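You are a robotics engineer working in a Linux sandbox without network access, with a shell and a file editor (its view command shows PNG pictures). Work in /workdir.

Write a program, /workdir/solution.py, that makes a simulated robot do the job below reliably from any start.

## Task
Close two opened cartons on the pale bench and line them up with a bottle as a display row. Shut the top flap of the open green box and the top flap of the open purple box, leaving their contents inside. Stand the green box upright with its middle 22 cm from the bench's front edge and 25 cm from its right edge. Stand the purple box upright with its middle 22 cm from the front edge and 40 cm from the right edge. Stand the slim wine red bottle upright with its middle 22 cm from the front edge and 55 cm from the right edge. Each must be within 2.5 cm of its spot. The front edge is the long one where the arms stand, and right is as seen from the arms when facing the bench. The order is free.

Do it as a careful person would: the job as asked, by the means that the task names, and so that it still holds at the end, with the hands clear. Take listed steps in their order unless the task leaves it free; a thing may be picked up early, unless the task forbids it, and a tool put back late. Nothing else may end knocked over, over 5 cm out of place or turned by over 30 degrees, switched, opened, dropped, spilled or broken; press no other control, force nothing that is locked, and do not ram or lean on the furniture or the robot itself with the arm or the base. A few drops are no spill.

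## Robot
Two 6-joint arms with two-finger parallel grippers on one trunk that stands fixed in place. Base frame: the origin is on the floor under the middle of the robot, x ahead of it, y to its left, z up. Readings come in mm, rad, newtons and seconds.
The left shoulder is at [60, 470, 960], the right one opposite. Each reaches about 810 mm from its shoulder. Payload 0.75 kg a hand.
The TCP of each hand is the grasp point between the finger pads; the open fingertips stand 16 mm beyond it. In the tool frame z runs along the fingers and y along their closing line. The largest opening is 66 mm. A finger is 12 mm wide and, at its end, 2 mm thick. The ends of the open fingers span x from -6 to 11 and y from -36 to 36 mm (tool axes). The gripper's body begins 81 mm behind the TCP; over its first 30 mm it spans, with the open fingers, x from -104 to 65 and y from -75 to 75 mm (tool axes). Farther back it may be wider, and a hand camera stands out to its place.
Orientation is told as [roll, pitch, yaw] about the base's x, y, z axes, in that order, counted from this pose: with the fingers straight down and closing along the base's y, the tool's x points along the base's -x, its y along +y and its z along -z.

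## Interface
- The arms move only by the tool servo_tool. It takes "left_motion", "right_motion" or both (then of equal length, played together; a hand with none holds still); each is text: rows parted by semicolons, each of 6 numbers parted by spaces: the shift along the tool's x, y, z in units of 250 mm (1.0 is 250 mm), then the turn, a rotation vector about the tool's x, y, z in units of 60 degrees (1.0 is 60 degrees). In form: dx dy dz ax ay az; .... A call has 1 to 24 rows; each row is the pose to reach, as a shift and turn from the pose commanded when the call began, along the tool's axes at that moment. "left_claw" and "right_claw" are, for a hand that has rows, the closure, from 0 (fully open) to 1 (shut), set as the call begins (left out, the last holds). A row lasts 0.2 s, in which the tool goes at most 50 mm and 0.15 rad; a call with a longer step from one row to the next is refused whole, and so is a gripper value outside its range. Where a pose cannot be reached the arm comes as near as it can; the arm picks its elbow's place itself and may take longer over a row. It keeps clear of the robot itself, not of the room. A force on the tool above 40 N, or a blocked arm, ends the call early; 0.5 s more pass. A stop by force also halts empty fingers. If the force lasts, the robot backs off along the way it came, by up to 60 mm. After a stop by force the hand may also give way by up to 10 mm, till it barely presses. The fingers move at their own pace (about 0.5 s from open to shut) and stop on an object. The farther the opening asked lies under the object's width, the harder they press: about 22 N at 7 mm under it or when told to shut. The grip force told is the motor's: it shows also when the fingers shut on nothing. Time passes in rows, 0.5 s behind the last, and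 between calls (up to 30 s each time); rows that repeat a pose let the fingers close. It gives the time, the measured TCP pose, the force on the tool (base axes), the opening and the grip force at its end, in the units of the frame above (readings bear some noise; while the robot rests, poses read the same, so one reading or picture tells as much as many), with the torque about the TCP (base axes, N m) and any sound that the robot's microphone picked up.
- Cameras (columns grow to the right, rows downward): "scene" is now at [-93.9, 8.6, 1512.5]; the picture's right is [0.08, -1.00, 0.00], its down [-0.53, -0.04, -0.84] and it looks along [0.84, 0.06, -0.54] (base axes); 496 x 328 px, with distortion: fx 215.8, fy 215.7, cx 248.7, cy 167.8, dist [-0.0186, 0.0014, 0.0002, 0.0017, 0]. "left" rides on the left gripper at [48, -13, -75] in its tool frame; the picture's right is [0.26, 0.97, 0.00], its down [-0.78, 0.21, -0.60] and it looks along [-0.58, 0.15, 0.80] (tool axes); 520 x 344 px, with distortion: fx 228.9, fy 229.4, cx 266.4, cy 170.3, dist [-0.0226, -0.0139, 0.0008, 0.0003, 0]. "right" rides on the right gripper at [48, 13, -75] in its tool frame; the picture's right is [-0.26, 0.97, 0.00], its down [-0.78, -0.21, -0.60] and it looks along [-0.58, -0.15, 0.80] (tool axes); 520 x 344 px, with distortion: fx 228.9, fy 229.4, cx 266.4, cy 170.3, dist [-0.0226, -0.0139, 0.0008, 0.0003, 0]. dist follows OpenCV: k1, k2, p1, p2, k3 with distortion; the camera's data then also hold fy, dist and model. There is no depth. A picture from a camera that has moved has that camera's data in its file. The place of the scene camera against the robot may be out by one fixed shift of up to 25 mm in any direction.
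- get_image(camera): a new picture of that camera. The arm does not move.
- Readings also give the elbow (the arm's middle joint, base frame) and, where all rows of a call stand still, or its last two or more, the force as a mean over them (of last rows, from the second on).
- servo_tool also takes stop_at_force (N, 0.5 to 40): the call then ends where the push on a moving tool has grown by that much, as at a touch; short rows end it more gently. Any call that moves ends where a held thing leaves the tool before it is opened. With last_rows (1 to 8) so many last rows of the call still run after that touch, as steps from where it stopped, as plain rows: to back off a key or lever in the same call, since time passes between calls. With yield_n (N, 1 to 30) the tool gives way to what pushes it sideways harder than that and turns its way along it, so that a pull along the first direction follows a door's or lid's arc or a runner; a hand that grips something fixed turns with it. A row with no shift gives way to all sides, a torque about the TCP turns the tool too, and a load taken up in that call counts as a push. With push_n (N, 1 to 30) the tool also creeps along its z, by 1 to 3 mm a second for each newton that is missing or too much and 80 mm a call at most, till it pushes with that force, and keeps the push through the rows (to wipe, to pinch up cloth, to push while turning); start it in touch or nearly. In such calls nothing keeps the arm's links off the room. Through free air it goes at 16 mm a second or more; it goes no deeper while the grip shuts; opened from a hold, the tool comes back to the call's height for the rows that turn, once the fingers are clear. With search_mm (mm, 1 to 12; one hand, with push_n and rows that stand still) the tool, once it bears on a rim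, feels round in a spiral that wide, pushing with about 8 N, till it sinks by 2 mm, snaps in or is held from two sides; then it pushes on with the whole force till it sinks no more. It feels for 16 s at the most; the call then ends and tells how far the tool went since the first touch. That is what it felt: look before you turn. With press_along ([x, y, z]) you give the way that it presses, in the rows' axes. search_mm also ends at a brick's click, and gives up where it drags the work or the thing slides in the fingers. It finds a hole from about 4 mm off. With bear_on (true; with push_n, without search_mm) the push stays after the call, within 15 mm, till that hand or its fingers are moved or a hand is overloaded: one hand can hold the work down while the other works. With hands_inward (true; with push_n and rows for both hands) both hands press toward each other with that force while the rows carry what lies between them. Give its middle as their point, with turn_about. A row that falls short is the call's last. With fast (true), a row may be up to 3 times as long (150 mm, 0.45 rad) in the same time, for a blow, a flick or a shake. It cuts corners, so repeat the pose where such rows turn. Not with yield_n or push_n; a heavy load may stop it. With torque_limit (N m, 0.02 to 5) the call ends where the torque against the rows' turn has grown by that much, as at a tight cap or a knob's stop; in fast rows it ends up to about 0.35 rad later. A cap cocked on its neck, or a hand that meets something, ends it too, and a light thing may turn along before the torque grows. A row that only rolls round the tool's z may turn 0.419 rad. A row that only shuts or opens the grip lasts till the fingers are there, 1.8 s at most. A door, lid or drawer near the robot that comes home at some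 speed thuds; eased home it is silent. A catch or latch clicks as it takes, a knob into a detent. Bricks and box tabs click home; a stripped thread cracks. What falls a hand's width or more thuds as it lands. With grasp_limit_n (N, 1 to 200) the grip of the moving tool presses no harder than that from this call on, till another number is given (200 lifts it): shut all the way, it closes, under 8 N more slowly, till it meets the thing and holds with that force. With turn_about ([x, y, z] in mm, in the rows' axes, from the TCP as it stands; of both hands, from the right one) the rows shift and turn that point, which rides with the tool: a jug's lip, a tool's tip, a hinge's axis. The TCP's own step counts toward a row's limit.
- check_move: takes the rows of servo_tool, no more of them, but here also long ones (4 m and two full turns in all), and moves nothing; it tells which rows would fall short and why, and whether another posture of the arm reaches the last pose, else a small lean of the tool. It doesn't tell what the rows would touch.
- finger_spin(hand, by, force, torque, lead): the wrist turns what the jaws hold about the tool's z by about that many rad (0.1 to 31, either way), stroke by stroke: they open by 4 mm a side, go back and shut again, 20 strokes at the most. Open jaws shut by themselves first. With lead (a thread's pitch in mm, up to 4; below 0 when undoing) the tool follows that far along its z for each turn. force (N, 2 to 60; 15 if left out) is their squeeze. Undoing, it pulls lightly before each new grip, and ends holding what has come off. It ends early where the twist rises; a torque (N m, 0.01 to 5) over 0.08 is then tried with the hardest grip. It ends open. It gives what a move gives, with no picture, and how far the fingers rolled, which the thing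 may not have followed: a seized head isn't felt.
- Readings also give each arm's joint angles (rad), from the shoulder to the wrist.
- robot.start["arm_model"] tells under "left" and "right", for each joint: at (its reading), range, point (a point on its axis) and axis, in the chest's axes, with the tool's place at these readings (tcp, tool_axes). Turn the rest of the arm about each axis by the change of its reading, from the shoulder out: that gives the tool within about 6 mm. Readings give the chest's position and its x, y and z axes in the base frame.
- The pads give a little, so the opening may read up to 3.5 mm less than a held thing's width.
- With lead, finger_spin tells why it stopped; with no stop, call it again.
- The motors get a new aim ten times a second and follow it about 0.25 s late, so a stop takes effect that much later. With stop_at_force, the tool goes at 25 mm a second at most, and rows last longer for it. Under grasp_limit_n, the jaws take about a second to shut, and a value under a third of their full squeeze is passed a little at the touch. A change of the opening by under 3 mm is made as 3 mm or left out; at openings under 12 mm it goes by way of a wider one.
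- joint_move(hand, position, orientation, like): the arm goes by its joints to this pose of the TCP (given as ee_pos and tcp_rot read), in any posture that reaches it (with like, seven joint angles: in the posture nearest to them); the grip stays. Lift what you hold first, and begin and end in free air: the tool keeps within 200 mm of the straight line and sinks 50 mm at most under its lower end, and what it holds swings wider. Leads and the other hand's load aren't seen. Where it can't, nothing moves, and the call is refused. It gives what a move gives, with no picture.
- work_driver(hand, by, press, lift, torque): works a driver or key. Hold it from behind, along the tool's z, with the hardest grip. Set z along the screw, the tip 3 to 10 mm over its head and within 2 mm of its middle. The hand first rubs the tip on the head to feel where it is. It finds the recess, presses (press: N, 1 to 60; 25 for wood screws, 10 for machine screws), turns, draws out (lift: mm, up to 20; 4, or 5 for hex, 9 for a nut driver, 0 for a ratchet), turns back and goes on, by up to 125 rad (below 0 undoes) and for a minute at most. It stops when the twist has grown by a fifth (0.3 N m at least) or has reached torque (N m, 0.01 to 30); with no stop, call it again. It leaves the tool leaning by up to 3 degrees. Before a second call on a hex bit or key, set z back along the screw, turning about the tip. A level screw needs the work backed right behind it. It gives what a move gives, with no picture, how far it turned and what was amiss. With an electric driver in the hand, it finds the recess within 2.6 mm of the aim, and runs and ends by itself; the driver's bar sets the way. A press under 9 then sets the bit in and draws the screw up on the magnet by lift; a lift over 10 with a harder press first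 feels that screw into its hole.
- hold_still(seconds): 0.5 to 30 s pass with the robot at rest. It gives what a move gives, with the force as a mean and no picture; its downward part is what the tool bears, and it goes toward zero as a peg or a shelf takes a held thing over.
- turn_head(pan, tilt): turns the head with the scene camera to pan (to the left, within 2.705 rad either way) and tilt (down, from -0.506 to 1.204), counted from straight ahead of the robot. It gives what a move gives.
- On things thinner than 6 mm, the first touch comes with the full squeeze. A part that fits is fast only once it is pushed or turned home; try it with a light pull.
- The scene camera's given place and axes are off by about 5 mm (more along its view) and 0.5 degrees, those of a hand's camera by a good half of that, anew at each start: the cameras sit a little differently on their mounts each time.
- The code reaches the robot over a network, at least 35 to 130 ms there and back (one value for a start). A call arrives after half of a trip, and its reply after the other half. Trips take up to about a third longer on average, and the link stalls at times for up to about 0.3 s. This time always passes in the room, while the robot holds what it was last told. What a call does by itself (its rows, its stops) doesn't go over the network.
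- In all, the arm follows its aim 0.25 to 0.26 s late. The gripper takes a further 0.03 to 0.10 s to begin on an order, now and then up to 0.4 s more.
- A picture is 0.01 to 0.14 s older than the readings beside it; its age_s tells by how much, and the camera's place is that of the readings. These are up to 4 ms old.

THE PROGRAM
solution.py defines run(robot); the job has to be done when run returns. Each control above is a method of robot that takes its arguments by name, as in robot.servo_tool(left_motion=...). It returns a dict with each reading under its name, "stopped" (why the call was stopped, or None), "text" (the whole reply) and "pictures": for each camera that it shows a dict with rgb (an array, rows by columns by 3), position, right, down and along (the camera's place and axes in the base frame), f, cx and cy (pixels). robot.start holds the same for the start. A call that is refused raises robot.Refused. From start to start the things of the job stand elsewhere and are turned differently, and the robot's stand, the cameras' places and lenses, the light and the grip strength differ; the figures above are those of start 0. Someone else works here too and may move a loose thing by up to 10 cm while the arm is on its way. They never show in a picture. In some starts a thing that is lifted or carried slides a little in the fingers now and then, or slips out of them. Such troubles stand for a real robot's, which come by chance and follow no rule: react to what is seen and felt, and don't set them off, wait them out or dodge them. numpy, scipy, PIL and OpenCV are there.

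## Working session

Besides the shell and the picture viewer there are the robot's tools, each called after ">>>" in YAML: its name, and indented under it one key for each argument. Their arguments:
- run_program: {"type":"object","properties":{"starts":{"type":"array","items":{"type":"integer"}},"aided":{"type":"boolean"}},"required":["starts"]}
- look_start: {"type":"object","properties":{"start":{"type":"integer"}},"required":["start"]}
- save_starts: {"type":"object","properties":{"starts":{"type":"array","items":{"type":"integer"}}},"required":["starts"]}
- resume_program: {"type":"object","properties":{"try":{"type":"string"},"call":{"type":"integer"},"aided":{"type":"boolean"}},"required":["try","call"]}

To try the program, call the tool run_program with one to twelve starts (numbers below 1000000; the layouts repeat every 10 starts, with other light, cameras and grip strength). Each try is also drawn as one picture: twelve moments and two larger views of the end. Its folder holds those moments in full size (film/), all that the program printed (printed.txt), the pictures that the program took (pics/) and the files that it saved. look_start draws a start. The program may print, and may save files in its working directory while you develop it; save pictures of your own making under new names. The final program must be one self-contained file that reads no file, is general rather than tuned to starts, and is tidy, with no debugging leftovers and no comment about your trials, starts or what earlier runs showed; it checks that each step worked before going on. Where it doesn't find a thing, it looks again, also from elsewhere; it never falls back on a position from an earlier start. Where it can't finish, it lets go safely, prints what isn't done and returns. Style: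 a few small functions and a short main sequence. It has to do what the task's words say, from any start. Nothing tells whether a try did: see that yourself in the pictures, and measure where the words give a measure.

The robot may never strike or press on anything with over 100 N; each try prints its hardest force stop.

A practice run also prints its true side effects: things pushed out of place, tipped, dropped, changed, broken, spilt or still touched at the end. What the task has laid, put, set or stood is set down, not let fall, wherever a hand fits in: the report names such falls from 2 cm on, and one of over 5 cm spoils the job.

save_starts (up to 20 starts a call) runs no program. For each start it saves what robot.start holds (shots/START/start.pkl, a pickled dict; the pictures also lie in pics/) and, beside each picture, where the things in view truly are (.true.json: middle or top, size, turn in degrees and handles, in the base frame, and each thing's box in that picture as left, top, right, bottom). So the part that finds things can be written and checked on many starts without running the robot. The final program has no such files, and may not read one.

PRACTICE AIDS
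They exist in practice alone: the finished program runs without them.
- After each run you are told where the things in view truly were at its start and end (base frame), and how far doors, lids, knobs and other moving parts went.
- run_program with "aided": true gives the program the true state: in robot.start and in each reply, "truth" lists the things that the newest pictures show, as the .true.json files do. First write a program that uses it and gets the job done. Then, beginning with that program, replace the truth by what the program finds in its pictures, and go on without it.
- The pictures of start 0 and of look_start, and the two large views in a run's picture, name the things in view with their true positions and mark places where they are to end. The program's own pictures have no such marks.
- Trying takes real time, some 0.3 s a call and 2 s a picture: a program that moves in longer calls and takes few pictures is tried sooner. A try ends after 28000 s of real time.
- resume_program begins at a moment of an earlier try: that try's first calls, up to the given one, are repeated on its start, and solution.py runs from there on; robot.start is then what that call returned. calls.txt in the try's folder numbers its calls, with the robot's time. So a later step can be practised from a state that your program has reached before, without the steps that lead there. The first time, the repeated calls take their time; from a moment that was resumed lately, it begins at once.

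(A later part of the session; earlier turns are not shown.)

View /tmp/all0.png

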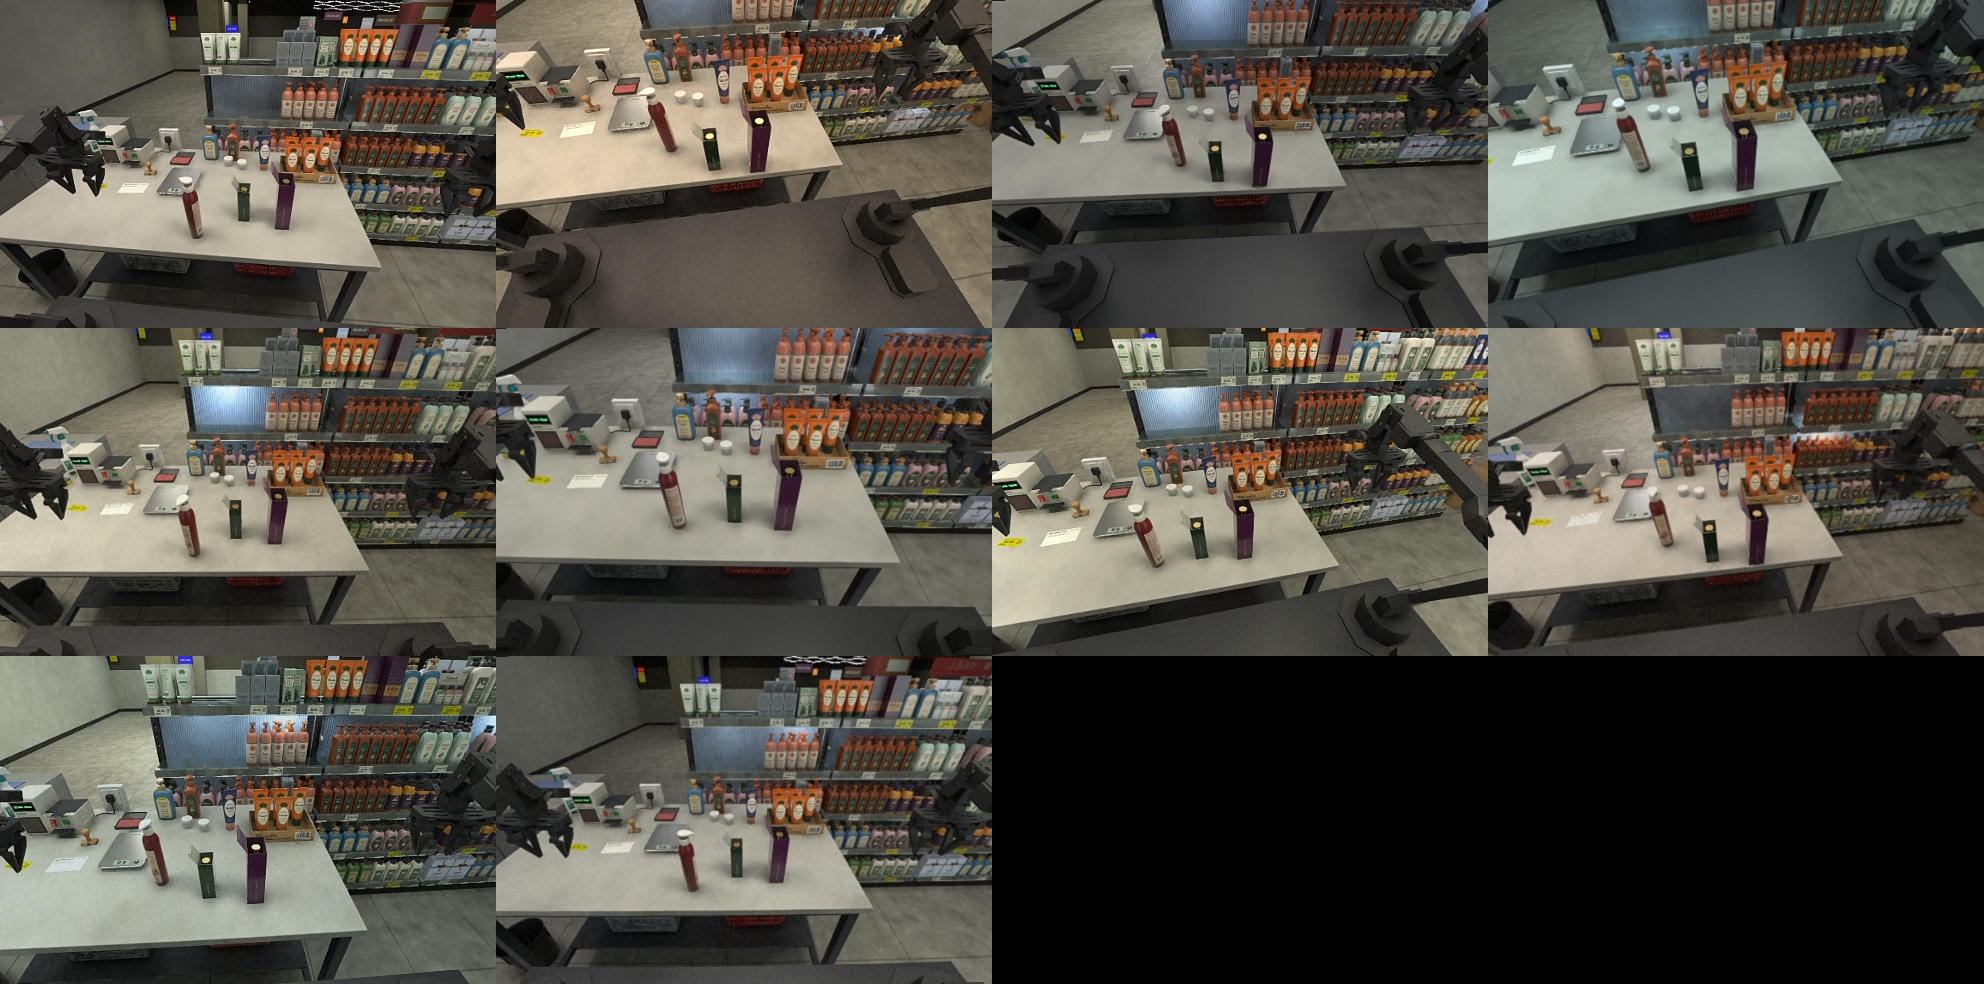

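```bash
cd /workdir; python3 -c "
from PIL import Image
W=Image.new('RGB',(1800,1200))
for k,(i,b) in enumerate([(11,(110,80,290,200)),(13,(110,125,290,245)),(5,(140,100,320,220)),(16,(100,120,280,240))]):
    W.paste(Image.open(f'/workdir/shots/{i}/pics/000_scene.png').crop(b).resize((900,600),Image.LANCZOS),((k%2)*900,(k//2)*600))
W.save('/tmp/z.png')
"; cat shots/*/pics/000_left.true.json shots/*/pics/000_right.true.json | python3 -c "
import sys,re
s=sys.stdin.read()
print(set(re.findall(r'\"name\": \"([^\"]*)\"',s)))"; cat shots/1/pics/000_left.true.json; cat shots/1/pics/000_right.true.json
```

```text
{'check scale tare button', 'repair shampoo flask', 'sage green hair oil box flap', 'return slip card', 'sage green hair oil box', 'plum shampoo box flap', 'bench front strip', 'plum shampoo box', 'locked wine red rinse bottle'}
{"time_s": 0.0, "things": [{"name": "locked wine red rinse bottle", "centre": [456.0, 185.0, 987.0], "size": [50.0, 60.0, 255.0], "yaw": -165.0, "tilt": 0, "foot_top_z": [860.0, 1115.0], "box": [20, 81, 96, 104]}, {"name": "bench front strip", "top": [420.0, 300.0, 860.0], "size": [1460.0, 240.0], "yaw": -90.0}, {"name": "sage green hair oil box flap", "centre": [357.0, 54.0, 1034.0], "handles": [[357.0, 64.0, 1050.0]], "moves": "turns", "axis": [-1.0, 0.0, 0.0], "pivot": [357.0, 43.0, 1013.0], "now": 120.0, "shut_open": [0.0, 160.0]}, {"name": "plum shampoo box flap", "centre": [337.0, -89.0, 1099.0], "handles": [[337.0, -77.0, 1119.0]], "moves": "turns", "axis": [-1.0, 0.0, 0.0], "pivot": [337.0, -103.0, 1074.0], "now": 120.0, "shut_open": [0.0, 160.0]}, {"name": "plum shampoo box", "centre": [337.0, -130.0, 966.0], "size": [76.0, 54.0, 213.0], "yaw": 0.0, "tilt": 0, "foot_top_z": [860.0, 1073.0]}, {"name": "sage green hair oil box", "centre":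 [357.0, 20.0, 936.0], "size": [56.0, 45.0, 152.0], "yaw": 0.0, "tilt": 0, "foot_top_z": [860.0, 1012.0], "box": [-13, -7, 10, 38]}, {"name": "repair shampoo flask", "centre": [337.0, -130.0, 964.0], "size": [69.0, 47.0, 202.0], "yaw": 0.0, "tilt": 0, "foot_top_z": [863.0, 1065.0]}, {"name": "check scale tare button", "centre": [604.0, 305.0, 879.0], "handles": [[604.0, 305.0, 881.0]], "moves": "slides", "axis": [0.0, 0.0, -1.0], "now": -0.0, "shut_open": [0.0, 2.0], "box": [150, 181, 158, 188]}]}{"time_s": 0.0, "things": [{"name": "locked wine red rinse bottle", "centre": [456.0, 185.0, 987.0], "size": [50.0, 60.0, 255.0], "yaw": -165.0, "tilt": 0, "foot_top_z": [860.0, 1115.0]}, {"name": "bench front strip", "top": [420.0, 300.0, 860.0], "size": [1460.0, 240.0], "yaw": -90.0}, {"name": "sage green hair oil box flap", "centre": [357.0, 54.0, 1034.0], "handles": [[357.0, 64.0, 1050.0]], "moves": "turns", "axis": [-1.0, 0.0, 0.0], "pivot": [357.0, 43.0, 1013.0], "now": 120.0, "shut_open": [0.0, 160.0]}, {"name": "plum shampoo box flap", "centre": [337.0, -89.0, 1099.0], "handles": [[337.0, -77.0, 1119.0]], "moves": "turns", "axis": [-1.0, 0.0, 0.0], "pivot": [337.0, -103.0, 1074.0], "now": 120.0, "shut_open": [0.0, 160.0]}, {"name": "plum shampoo box", "centre": [337.0, -130.0, 966.0], "size": [76.0, 54.0, 213.0], "yaw": 0.0, "tilt": 0, "foot_top_z": [860.0, 1073.0], "box": [466, -29, 553, 72]}, {"name": "sage green hair oil box", "centre": [357.0, 20.0, 936.0], "size": [56.0, 45.0, 152.0], "yaw": 0.0, "tilt": 0, "foot_top_z": [860.0, 1012.0]}, {"name": "repair shampoo flask", "centre": [337.0, -130.0, 964.0], "size": [69.0, 47.0, 202.0], "yaw": 0.0, "tilt": 0, "foot_top_z": [863.0, 1065.0]}, {"name": "check scale tare button", "centre": [604.0, 305.0, 879.0], "handles":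 [[604.0, 305.0, 881.0]], "moves": "slides", "axis": [0.0, 0.0, -1.0], "now": -0.0, "shut_open": [0.0, 2.0]}]}
```

View /tmp/z.png

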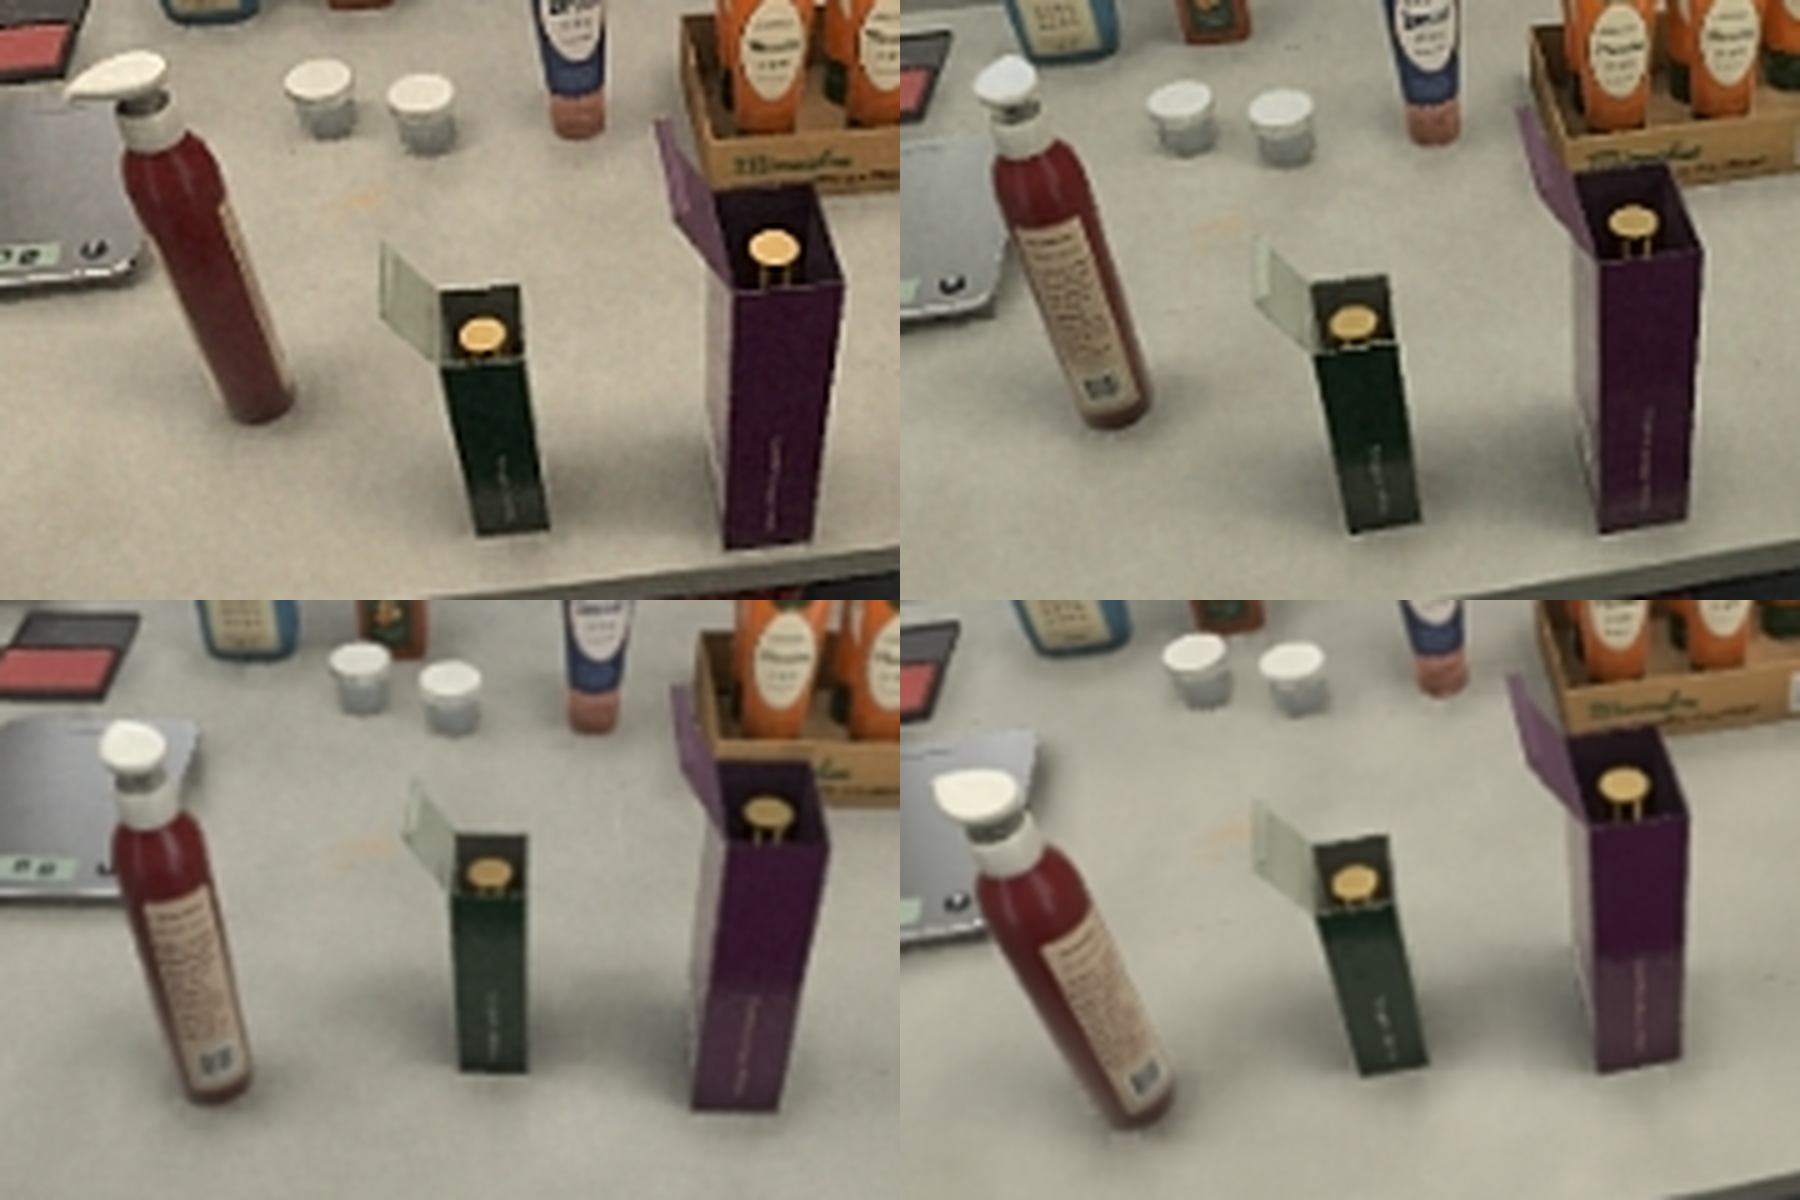

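>>> look_start:
  start: 1

```text
t: 0.0
left_ee_pos: [300.4, 470.5, 1158.3]
left_tcp_rot: [0.0, 0.005, -0.002]
left_ft_force: [-0.1, -0.4, 0.3]
left_wrist_torque: [0.03, -0.01, 0.02]
left_opening: 66.0
left_grasp_force: 0.0
left_joint angles: [-0.002, -0.337, 0.0, 1.583, 0.0, 1.901, -0.003]
left_elbow: [16.9, 470.0, 1263.0]
right_ee_pos: [300.4, -470.1, 1158.4]
right_tcp_rot: [-0.002, 0.007, 0.0]
right_ft_force: [-0.3, 0.5, 1.0]
right_wrist_torque: [-0.05, -0.02, -0.01]
right_opening: 66.0
right_grasp_force: 0.1
right_joint angles: [0.0, -0.337, 0.0, 1.583, -0.002, 1.901, 0.0]
right_elbow: [17.1, -470.0, 1262.9]
chest position: [0.1, 0.2, 960.1]
chest axes: [[1.0, 0.0, 0.0], [0.0, 1.0, 0.0], [0.0, 0.0, 1.0]]
head pan, tilt: [-0.164, 0.92]
pictures: runs/002_start1/pics/000_scene.png, runs/002_start1/pics/000_right.png, runs/002_start1/pics/000_left.png
```

```bash
cd /workdir; python3 -c "
from PIL import Image
W=Image.new('RGB',(2000,1400))
for k,c in enumerate(['scene','left','right']):
    im=Image.open(f'runs/002_start1/pics/000_{c}.png')
    W.paste(im.resize((1000,662),Image.LANCZOS),((k%2)*1000,(k//2)*662))
W.save('/tmp/z.png')
"
```

```text
(no output)
```

View /tmp/z.png

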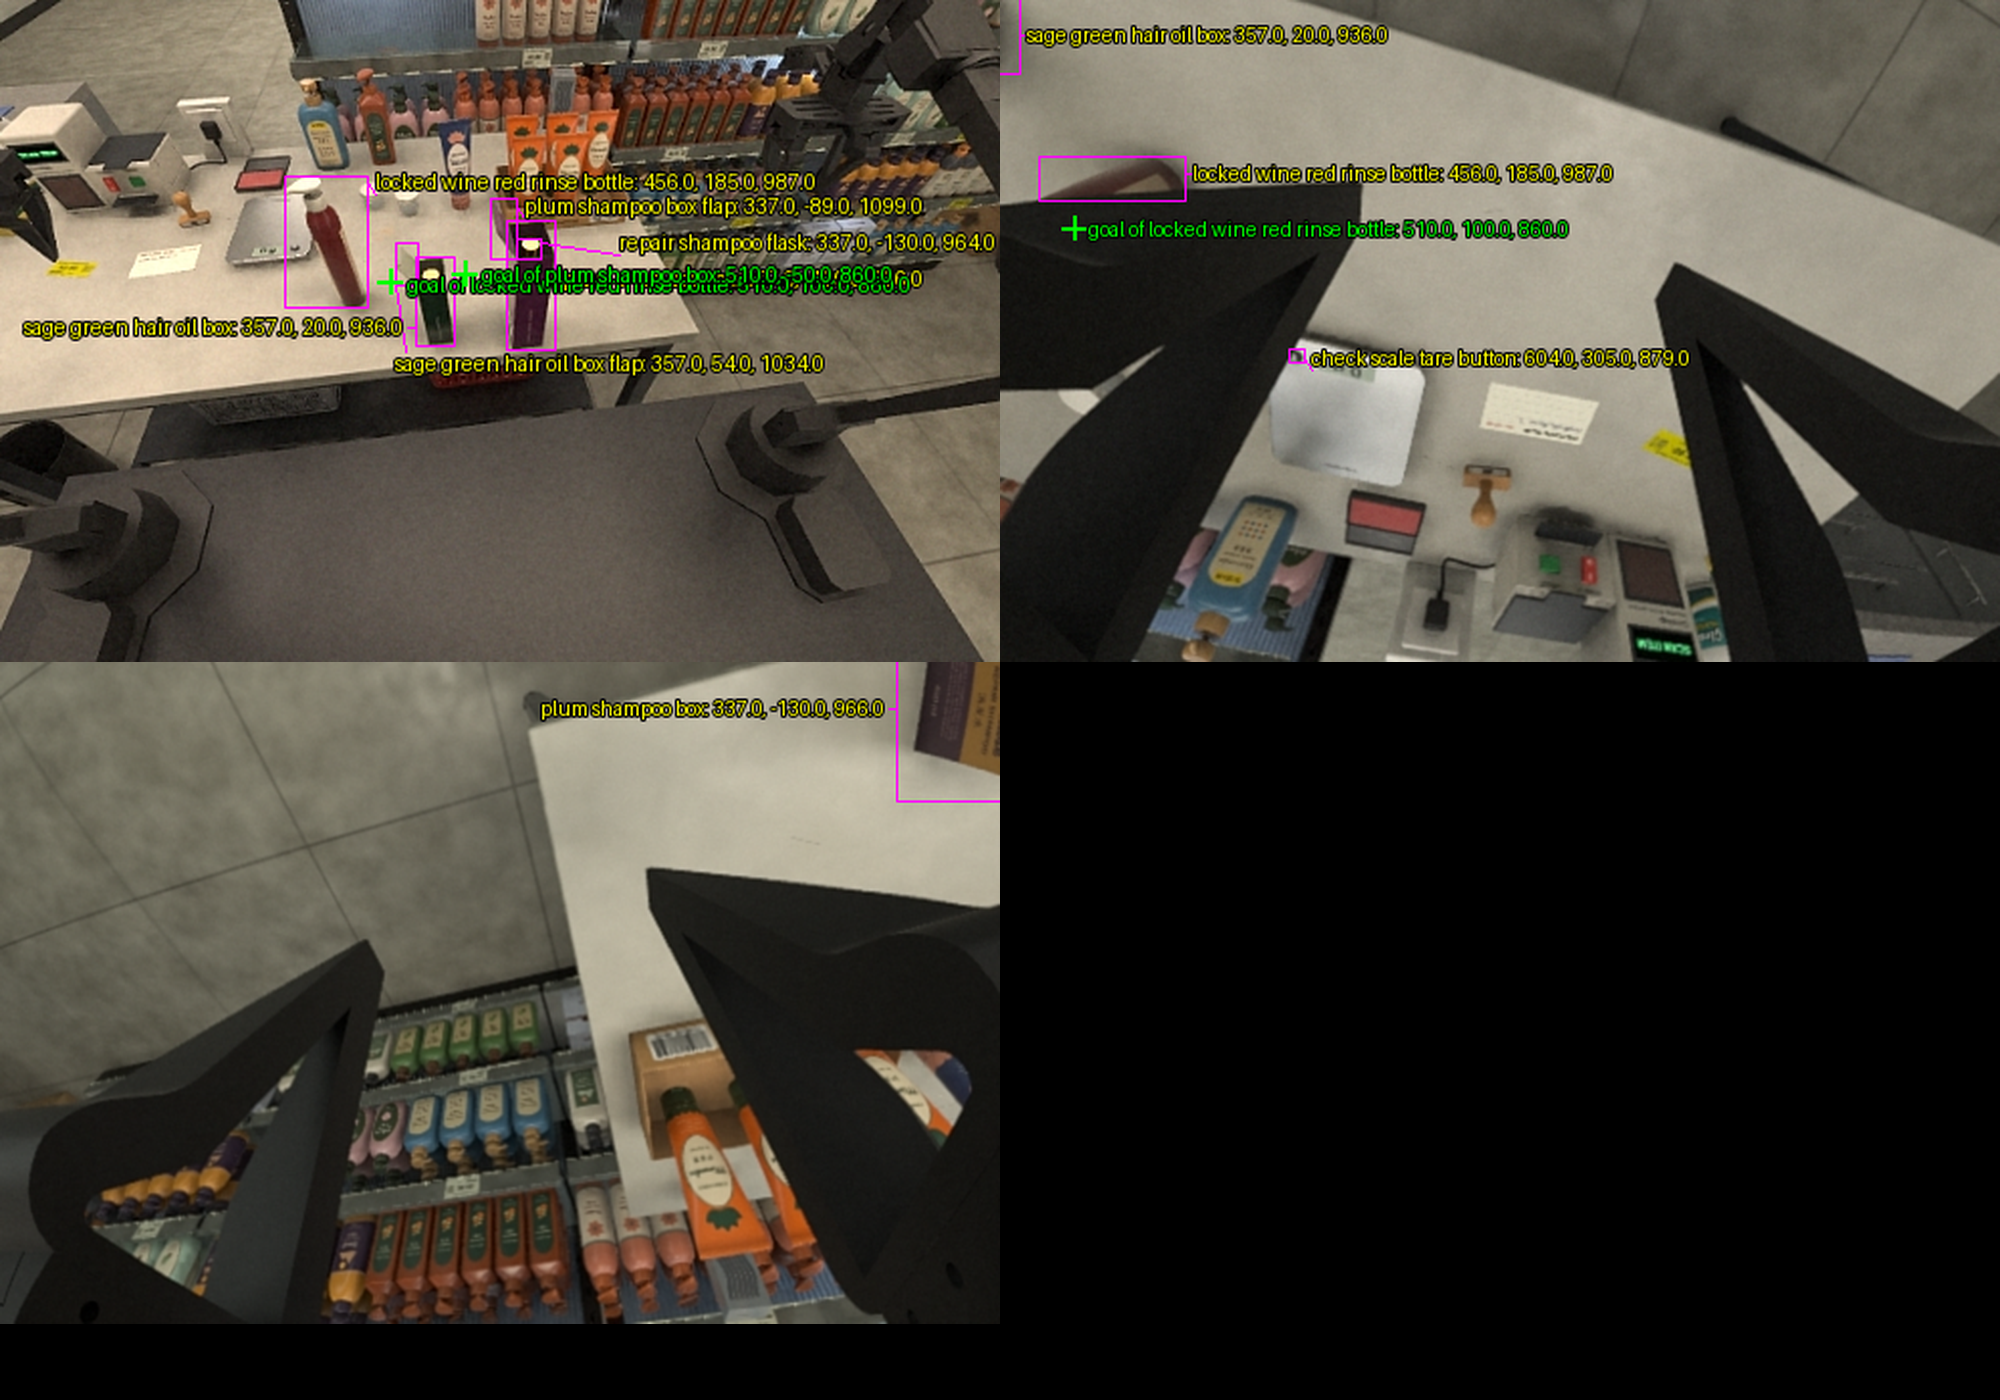

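```bash
mkdir -p /workdir/dev; cd /workdir/dev; cat > base.py <<'EOF'
import numpy as np, cv2, pickle, time
from scipy.spatial.transform import Rotation as Rot
SIDE = {"left": -1.0, "right": 1.0}
DOWN = np.diag([-1.0, 1.0, -1.0])
def rz(a): c,s=np.cos(a),np.sin(a); return np.array([[c,-s,0],[s,c,0],[0,0,1.]])
def ry(a): c,s=np.cos(a),np.sin(a); return np.array([[c,0,s],[0,1.,0],[-s,0,c]])
def rx(a): c,s=np.cos(a),np.sin(a); return np.array([[1.,0,0],[0,c,-s],[0,s,c]])
def fk(hand,q):
    s=SIDE[hand]; p=np.array([60,-470*s,960.])
    R=rz(s*q[0])@ry(q[1]); e=p+R@[60,0,300]
    R=R@ry(q[3]); w=e+R@[0,0,300]
    R=R@rz(s*q[4])@ry(q[5])@rz(s*q[6])
    return w+R@[0,0,200],R,e,w
LO=np.array([-3.05,-1.81,0,0.035,-3.05,-1.83,-3.05]);HI=np.array([3.05,1.22,0,3.1,3.05,2.19,3.05])
def ik(hand,p,R,flip=1):
    s=SIDE[hand]; w=np.asarray(p)-200*R[:,2]-[60,-470*s,960.]
    a=np.arctan2(w[1],w[0]); d=np.linalg.norm(w); U=np.hypot(60,300)
    if d>U+300: return None
    el=np.arctan2(np.hypot(w[0],w[1]),w[2])
    q2=el-np.arccos((U*U+d*d-9e4)/(2*U*d))-np.arctan(.2)
    f=el+np.arccos((9e4+d*d-U*U)/(600*d))
    M=(rz(a)@ry(f)).T@R
    b=flip*np.arccos(np.clip(M[2,2],-1,1))
    return np.array([s*a,q2,0,f-q2,s*np.arctan2(flip*M[1,2],flip*M[0,2]),b,s*np.arctan2(flip*M[2,1],-flip*M[2,0])])
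def aim(yaw,pitch,roll=0):
    """fingers head along yaw, pitched down; camera on top at roll 0 (degrees)"""
    return rz(np.radians(yaw))@ry(np.radians(90+pitch))@rz(np.pi+np.radians(roll))
def rpy(R): return Rot.from_matrix(R@DOWN.T).as_euler('xyz')
def unrpy(a): return Rot.from_euler('xyz',a).as_matrix()@DOWN
def camR(c): return np.array([c['right'],c['down'],c['along']]).T
def project(c,P,R=None,t=None):
    R=camR(c) if R is None else R; t=np.array(c['position']) if t is None else t
    Q=(np.asarray(P,float)-t)@R
    x,y=Q[...,0]/Q[...,2],Q[...,1]/Q[...,2]
    k1,k2,p1,p2,k3=c['dist']; r=x*x+y*y; g=1+k1*r+k2*r*r+k3*r**3
    return np.stack([c['f']*(x*g+2*p1*x*y+p2*(r+2*x*x))+c['cx'],c['fy']*(y*g+p1*(r+2*y*y)+2*p2*x*y)+c['cy']],-1)
EOF
cat > t1.py <<'EOF'
from base import *
import json,itertools
from scipy.optimize import least_squares
np.set_printoptions(precision=2,suppress=True,linewidth=150)
s=pickle.load(open('../shots/0/start.pkl','rb'))
for h in SIDE:
    print(fk(h,s['arm_model'][h]['at'])[0], ik(h,np.array(s[h+'_ee_pos']),unrpy(s[h+'_tcp_rot'])))
for p,y,pi in [((511,-80,990),0,20),((337,-130,990),0,20),((237,-130,1020),0,20),((560,0,990),0,20),((531,70,965),10,20),((531,70,965),15,30),((560,-200,965),0,20),((560,-200,965),30,20)]:
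    print(p,y,pi,ik('right',p,aim(y,pi)),ik('right',p,aim(y,pi),-1))
for i in range(20):
    s=pickle.load(open(f'../shots/{i}/start.pkl','rb')); c=s['pictures']['scene']
    t=json.load(open(f'../shots/{i}/pics/000_scene.true.json'))
    out=[]
    for th in t['things']:
        if th['name'].endswith('box'):
            P=np.array(th['centre'])+np.array(list(itertools.product([-.5,.5],repeat=3)))*th['size']
            u=project(c,P); out+=list(np.array(th['box'])-np.r_[u.min(0),u.max(0)])
    print(i,np.array(out),c['dist'],s['pictures']['left']['dist'],s['pictures']['left']['cx'])
EOF
python3 t1.py
```

```text
[ 300.59  469.61 1158.41] [ 0.   -0.34  0.    1.59  0.    1.9   0.  ]
[ 301.08 -469.89 1157.98] [ 0.   -0.34  0.    1.58 -0.    1.9   0.  ]
(511, -80, 990) 0 20 [ 0.98  0.52  0.    1.51 -1.47  0.9  -1.26] [ 0.98  0.52  0.    1.51  1.67 -0.9   1.89]
(337, -130, 990) 0 20 [ 1.31  0.19  0.    2.05 -1.44  1.16 -0.98] [ 1.31  0.19  0.    2.05  1.7  -1.16  2.16]
(237, -130, 1020) 0 20 [ 1.6   0.1   0.    2.05 -1.26  1.41 -1.01] [ 1.6   0.1   0.    2.05  1.88 -1.41  2.13]
(560, 0, 990) 0 20 [ 0.98  0.87  0.    0.86 -1.26  0.97 -1.61] [ 0.98  0.87  0.    0.86  1.88 -0.97  1.53]
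(531, 70, 965) 10 20 [ 1.06  1.    0.    0.7  -1.22  0.88 -1.69] [ 1.06  1.    0.    0.7   1.92 -0.88  1.45]
(531, 70, 965) 15 30 [ 1.02  0.97  0.    0.65 -0.91  0.86 -2.  ] [ 1.02  0.97  0.    0.65  2.24 -0.86  1.14]
(560, -200, 965) 0 20 [ 0.71  0.4   0.    1.81 -1.81  0.69 -0.98] [ 0.71  0.4   0.    1.81  1.33 -0.69  2.17]
(560, -200, 965) 30 20 [0.48 0.32 0.   1.95 3.03 0.35 0.09] [ 0.48  0.32  0.    1.95 -0.12 -0.35 -3.05]
0 [-0.56 -3.16 -2.17 -4.14 -1.1  -4.06 -1.59 -3.71] [-0.02  0.    0.    0.    0.  ] [-0.02 -0.01  0.    0.    0.  ] 266.4
1 [ 0.54 -4.74 -0.06 -4.97  1.67 -5.46  0.26 -5.52] [-0.02  0.    0.    0.    0.  ] [-0.02 -0.01  0.    0.    0.  ] 266.4
2 [ 4.57 -0.28  6.71 -0.78  5.97  0.21  5.82 -0.84] [-0.02  0.    0.    0.    0.  ] [-0.02 -0.01  0.    0.    0.  ] 266.4
3 [6.25 2.1  6.38 3.39 5.14 2.33 3.63 3.51] [-0.02  0.    0.    0.    0.  ] [-0.02 -0.01  0.    0.    0.  ] 266.4
4 [-4.97 -1.   -5.61 -0.62 -4.98 -1.09 -4.87 -1.07] [-0.02  0.    0.    0.    0.  ] [-0.02 -0.01  0.    0.    0.  ] 266.4
5 [-5.48 -5.58 -8.14 -6.15 -6.77 -5.16 -6.17 -5.05] [-0.02  0.    0.    0.    0.  ] [-0.02 -0.01  0.    0.    0.  ] 266.4
6 [-3.14 -4.34 -3.3  -4.25 -3.16 -3.78 -2.86 -3.6 ] [-0.02  0.    0.    0.    0.  ] [-0.02 -0.01  0.    0.    0.  ] 266.4
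7 [ 2.44 -0.91  2.87 -1.58  3.09 -0.99  3.64 -0.69] [-0.02  0.    0.    0.    0.  ] [-0.02 -0.01  0.    0.    0.  ] 266.4
8 [-6.66 -0.41 -7.91 -0.66 -8.16 -0.48 -6.92 -0.04] [-0.02  0.    0.    0.    0.  ] [-0.02 -0.01  0.    0.    0.  ] 266.4
9 [ 0.46 -1.96  0.88 -2.28  0.9  -2.12  0.83 -2.64] [-0.02  0.    0.    0.    0.  ] [-0.02 -0.01  0.    0.    0.  ] 266.4
10 [ 3.45 -1.29  4.11 -2.34  4.63 -0.98  4.65 -1.62] [-0.02  0.    0.    0.    0.  ] [-0.02 -0.01  0.    0.    0.  ] 266.4
11 [-5.97 -1.32 -8.03 -1.75 -6.16 -1.55 -6.34 -2.66] [-0.02  0.    0.    0.    0.  ] [-0.02 -0.01  0.    0.    0.  ] 266.4
12 [ 2.08 -3.36  2.95 -3.26  2.02 -3.65  2.63 -2.76] [-0.02  0.    0.    0.    0.  ] [-0.02 -0.01  0.    0.    0.  ] 266.4
13 [ 4.59 -2.45  4.84 -2.26  3.8  -1.19  4.59 -1.73] [-0.02  0.    0.    0.    0.  ] [-0.02 -0.01  0.    0.    0.  ] 266.4
14 [-0.38 -3.08 -0.72 -1.87 -0.56 -2.51 -0.52 -2.85] [-0.02  0.    0.    0.    0.  ] [-0.02 -0.01  0.    0.    0.  ] 266.4
15 [-2.91 -3.17 -4.52 -3.07 -3.41 -3.22 -2.57 -1.81] [-0.02  0.    0.    0.    0.  ] [-0.02 -0.01  0.    0.    0.  ] 266.4
16 [-4.27  4.58 -4.33  4.38 -4.64  3.88 -4.33  3.83] [-0.02  0.    0.    0.    0.  ] [-0.02 -0.01  0.    0.    0.  ] 266.4
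17 [-8.4  -3.18 -9.72 -3.22 -7.27 -2.82 -6.65 -3.25] [-0.02  0.    0.    0.    0.  ] [-0.02 -0.01  0.    0.    0.  ] 266.4
18 [ 5.39 -4.93  5.36 -5.4   4.48 -4.55  4.07 -5.35] [-0.02  0.    0.    0.    0.  ] [-0.02 -0.01  0.    0.    0.  ] 266.4
19 [-1.57  2.83 -1.41  3.34 -1.82  3.39 -1.93  3.15] [-0.02  0.    0.    0.    0.  ] [-0.02 -0.01  0.    0.    0.  ] 266.4
```

```bash
cd /workdir/dev; cat > armx.py <<'EOF'
np.set_printoptions(precision=2,suppress=True,linewidth=170)
LOG=[]
def note(tag,r,hand=None,cmd=None):
    LOG.append((tag,{k:v for k,v in r.items()},cmd))
    s=f"[{len(LOG)-1}] {tag} t={r.get('t')} stop={r.get('stopped')} pics={list(r.get('pictures',{}))}"
    if hand and hand+'_ee_pos' in r:
        s+=f" pos={r[hand+'_ee_pos']} F={r[hand+'_ft_force']} open={r[hand+'_opening']} gf={r[hand+'_grasp_force']}"
        if cmd is not None:
            s+=f" err={np.array(r[hand+'_ee_pos'])-cmd[0]} rerr={np.degrees(Rot.from_matrix(unrpy(r[hand+'_tcp_rot'])@cmd[1].T).as_rotvec())}"
    for k in r:
        if 'sound' in k or 'heard' in k: s+=f" {k}={r[k]}"
    print(s)
    if 'truth' in r and r['truth']:
        T=r['truth']; T=T['things'] if isinstance(T,dict) else T
        print('     ',' | '.join(f"{t['name'].split()[0]}{' flap '+str(t['now']) if 'now' in t else ' '+str(t['centre'])+' yaw '+str(t.get('yaw'))+' tilt '+str(t.get('tilt'))}" for t in T if 'box' in t['name'] or 'rinse' in t['name']))
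    return r
def truth(r,name):
    T=r['truth']; T=T['things'] if isinstance(T,dict) else T
    return next((t for t in T if t['name']==name),None)
PURPLE,GREEN,BOTTLE='plum shampoo box','sage green hair oil box','locked wine red rinse bottle'
class Arm:
    def __init__(s,robot,hand):
        s.robot,s.hand=robot,hand; s.r=robot.start
        s.p=np.array(s.r[hand+'_ee_pos']); s.R=unrpy(s.r[hand+'_tcp_rot'])
    def jmove(s,p,R,flip=1):
        q=ik(s.hand,p,R,flip)
        s.r=s.robot.joint_move(hand=s.hand,position=[float(v) for v in p],orientation=[float(v) for v in rpy(R)],like=[float(v) for v in q])
        s.p,s.R=np.array(p,float),R
        return note('jmove '+s.hand,s.r,s.hand,(s.p,s.R))
    def move(s,p,R=None,step=30,claw=None,hold=1,tag='',**kw):
        R=s.R if R is None else R
        d=s.R.T@(np.array(p)-s.p); a=Rot.from_matrix(s.R.T@R).as_rotvec()
        n=int(max(1,np.ceil(np.linalg.norm(d)/step),np.ceil(np.linalg.norm(a)/0.12)))
        rows=[np.r_[d/250,a/np.radians(60)]*min(1,(i+1)/n) for i in range(n+hold)]
        kw[s.hand+'_motion']='; '.join(' '.join(f'{v:.5f}' for v in r) for r in rows)
        if claw is not None: kw[s.hand+'_claw']=claw
        s.r=s.robot.servo_tool(**kw)
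        s.p,s.R=np.array(p,float),R
        return note('move '+s.hand+' '+tag,s.r,s.hand,(s.p,s.R))
def run(robot):
    try: main(robot)
    finally: pickle.dump(LOG,open('log.pkl','wb'))
EOF
cat > e1.py <<'EOF'
def main(robot):
    note('start',robot.start)
    P=np.array(truth(robot.start,PURPLE)['centre'])
    r=note('head',robot.turn_head(pan=0.0,tilt=0.72)); print(r['text'])
    r=note('img',robot.get_image(camera='scene')); print(r['text'], list(r))
    Rr,L=Arm(robot,'right'),Arm(robot,'left')
    R=aim(0,20); g=np.array([P[0],P[1],990.])
    r=Rr.jmove(g-R[:,2]*120+[0,0,100],R); print(r['text'])
    r=Rr.move(g-R[:,2]*120); print(r['text'],list(r))
    Rr.move(g-R[:,2]*90)
    Rr.move(g-R[:,2]*70)
    Rr.move(g-R[:,2]*70)
    note('img',robot.get_image(camera='right'))
    note('img',robot.get_image(camera='scene'))
    R=aim(-70,30)
    L.jmove([P[0],P[1]+110,1200],R)
    L.move([P[0],P[1]+110,1100],claw=1)
    note('img',robot.get_image(camera='left'))
    note('img',robot.get_image(camera='scene'))
    for y in [80,65,55,45,35,25,15,5,-5]:
        r=L.move([P[0],P[1]+y,1110],step=5)
    L.move([P[0],P[1]-5,1170],step=10)
    note('img',robot.get_image(camera='scene'))
EOF
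cat base.py armx.py e1.py > ../solution.py
```

```text
(no output)
```

>>> run_program:
  starts: [3]
  aided: true

```text
start 3: the program ran to its end; ended at 26 s after 24 calls; force stops 0; side effects: none; picture: runs/003_start3/film.png
truly, at the start (base frame, mm): locked wine red rinse bottle middle [533.0, 186.0, 987.0], turned 96.0 degrees; bench front strip top [470.0, 300.0, 860.0], turned -90.0 degrees; sage green hair oil box flap middle [423.0, 54.0, 1034.0], turned to 120.0 degrees (shut 0.0, open 160.0); plum shampoo box flap middle [403.0, -89.0, 1099.0], turned to 120.0 degrees (shut 0.0, open 160.0); plum shampoo box middle [403.0, -130.0, 966.0], turned 0.0 degrees; sage green hair oil box middle [423.0, 20.0, 936.0], turned 0.0 degrees; repair shampoo flask middle [403.0, -130.0, 964.0], turned 0.0 degrees
truly, at the end (base frame, mm): locked wine red rinse bottle middle [533.0, 186.0, 987.0], turned 96.0 degrees; bench front strip top [470.0, 300.0, 860.0], turned -90.0 degrees; sage green hair oil box flap middle [423.0, 54.0, 1034.0], turned to 120.0 degrees (shut 0.0, open 160.0); plum shampoo box flap middle [403.0, -129.0, 1086.0], turned to 26.3 degrees (shut 0.0, open 160.0); plum shampoo box middle [403.0, -130.0, 966.0], turned 0.0 degrees; sage green hair oil box middle [423.0, 20.0, 936.0], turned 0.0 degrees; repair shampoo flask middle [403.0, -130.0, 964.0], turned 0.0 degrees; hair oil flask middle [423.0, 20.0, 933.0], turned 0.0 degrees; orange conditioner tube middle [723.0, -189.0, 963.0], turned -90.0 degrees; orange conditioner tube middle [723.0, -275.0, 963.0], turned -92.0 degrees; navy hair mask tube middle [793.0, -50.0, 964.0], turned -78.0 degrees
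truly, parts that move: sage green hair oil box flap turns from 0 (shut) to 160 (open) degrees: 120 at the start, 120 to 120 on the way, 120 at the end; plum shampoo box flap turns from 0 (shut) to 160 (open) degrees: 120 at the start, 26.3 to 120 on the way, 26.3 at the end; hair mask flip lid turns from 0 (shut) to 150 (open) degrees: -0 at the start, -0 to -0 on the way, -0 at the end
e left  t=18.6 stop=None pics=[] pos=[404.4, -84.1, 1098.8] F=[-13.6, 18.2, -8.2] open=0.0 gf=26.0 err=[  1.4   0.9 -11.2] rerr=[1.1  0.53 0.1 ]
      locked [533.0, 186.0, 987.0] yaw 96.0 tilt 0 | sage flap 120.0 | plum flap 100.1 | plum [403.0, -130.0, 966.0] yaw 0.0 tilt 0 | sage [423.0, 20.0, 936.0] yaw 0.0 tilt 0
[18] move left  t=19.8 stop=None pics=[] pos=[404.1, -92.6, 1098.7] F=[-13.9, 20.1, -7.7] open=0.0 gf=25.6 err=[  1.1   2.4 -11.3] rerr=[1.1  0.53 0.1 ]
      locked [533.0, 186.0, 987.0] yaw 96.0 tilt 0 | sage flap 120.0 | plum flap 84.7 | plum [403.0, -130.0, 966.0] yaw 0.0 tilt 0 | sage [423.0, 20.0, 936.0] yaw 0.0 tilt 0
[19] move left  t=20.9 stop=None pics=[] pos=[404.1, -102.7, 1098.3] F=[-14.5, 21.2, -7.6] open=0.0 gf=26.2 err=[  1.1   2.3 -11.7] rerr=[1.1  0.53 0.1 ]
      locked [533.0, 186.0, 987.0] yaw 96.0 tilt 0 | sage flap 120.0 | plum flap 67.1 | plum [403.0, -130.0, 966.0] yaw 0.0 tilt 0 | sage [423.0, 20.0, 936.0] yaw 0.0 tilt 0
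[20] move left  t=22.1 stop=None pics=[] pos=[404.1, -113.5, 1099.4] F=[-15.0, 22.0, -9.2] open=0.0 gf=25.9 err=[  1.1   1.5 -10.6] rerr=[1.12 0.47 0.08]
      locked [533.0, 186.0, 987.0] yaw 96.0 tilt 0 | sage flap 120.0 | plum flap 49.1 | plum [403.0, -130.0, 966.0] yaw 0.0 tilt 0 | sage [423.0, 20.0, 936.0] yaw 0.0 tilt 0
[21] move left  t=23.3 stop=None pics=[] pos=[404.9, -123.3, 1098.2] F=[-14.9, 23.7, -8.9] open=0.0 gf=25.7 err=[  1.9   1.7 -11.8] rerr=[1.17 0.49 0.08]
      locked [533.0, 186.0, 987.0] yaw 96.0 tilt 0 | sage flap 120.0 | plum flap 35.0 | plum [403.0, -130.0, 966.0] yaw 0.0 tilt 0 | sage [423.0, 20.0, 936.0] yaw 0.0 tilt 0
[22] move left  t=24.4 stop=None pics=[] pos=[404.0, -134.0, 1097.6] F=[-16.9, 25.5, -9.8] open=0.0 gf=25.4 err=[  1.    1.  -12.4] rerr=[1.25 0.46 0.12]
      locked [533.0, 186.0, 987.0] yaw 96.0 tilt 0 | sage flap 120.0 | plum flap 26.3 | plum [403.0, -130.0, 966.0] yaw 0.0 tilt 0 | sage [423.0, 20.0, 936.0] yaw 0.0 tilt 0
[23] move left  t=26.2 stop=None pics=[] pos=[403.8, -135.8, 1151.6] F=[-5.6, 8.2, -2.3] open=0.0 gf=25.4 err=[  0.8  -0.8 -18.4] rerr=[1.22 0.54 0.03]
      locked [533.0, 186.0, 987.0] yaw 96.0 tilt 0 | sage flap 120.0 | plum flap 26.3 | plum [403.0, -130.0, 966.0] yaw 0.0 tilt 0 | sage [423.0, 20.0, 936.0] yaw 0.0 tilt 0
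[24] img t=None stop=None pics=['scene']
      locked [533.0, 186.0, 987.0] yaw 96.0 tilt 0 | sage flap 120.0 | plum flap 26.3 | plum [403.0, -130.0, 966.0] yaw 0.0 tilt 0 | sage [423.0, 20.0, 936.0] yaw 0.0 tilt 0
```

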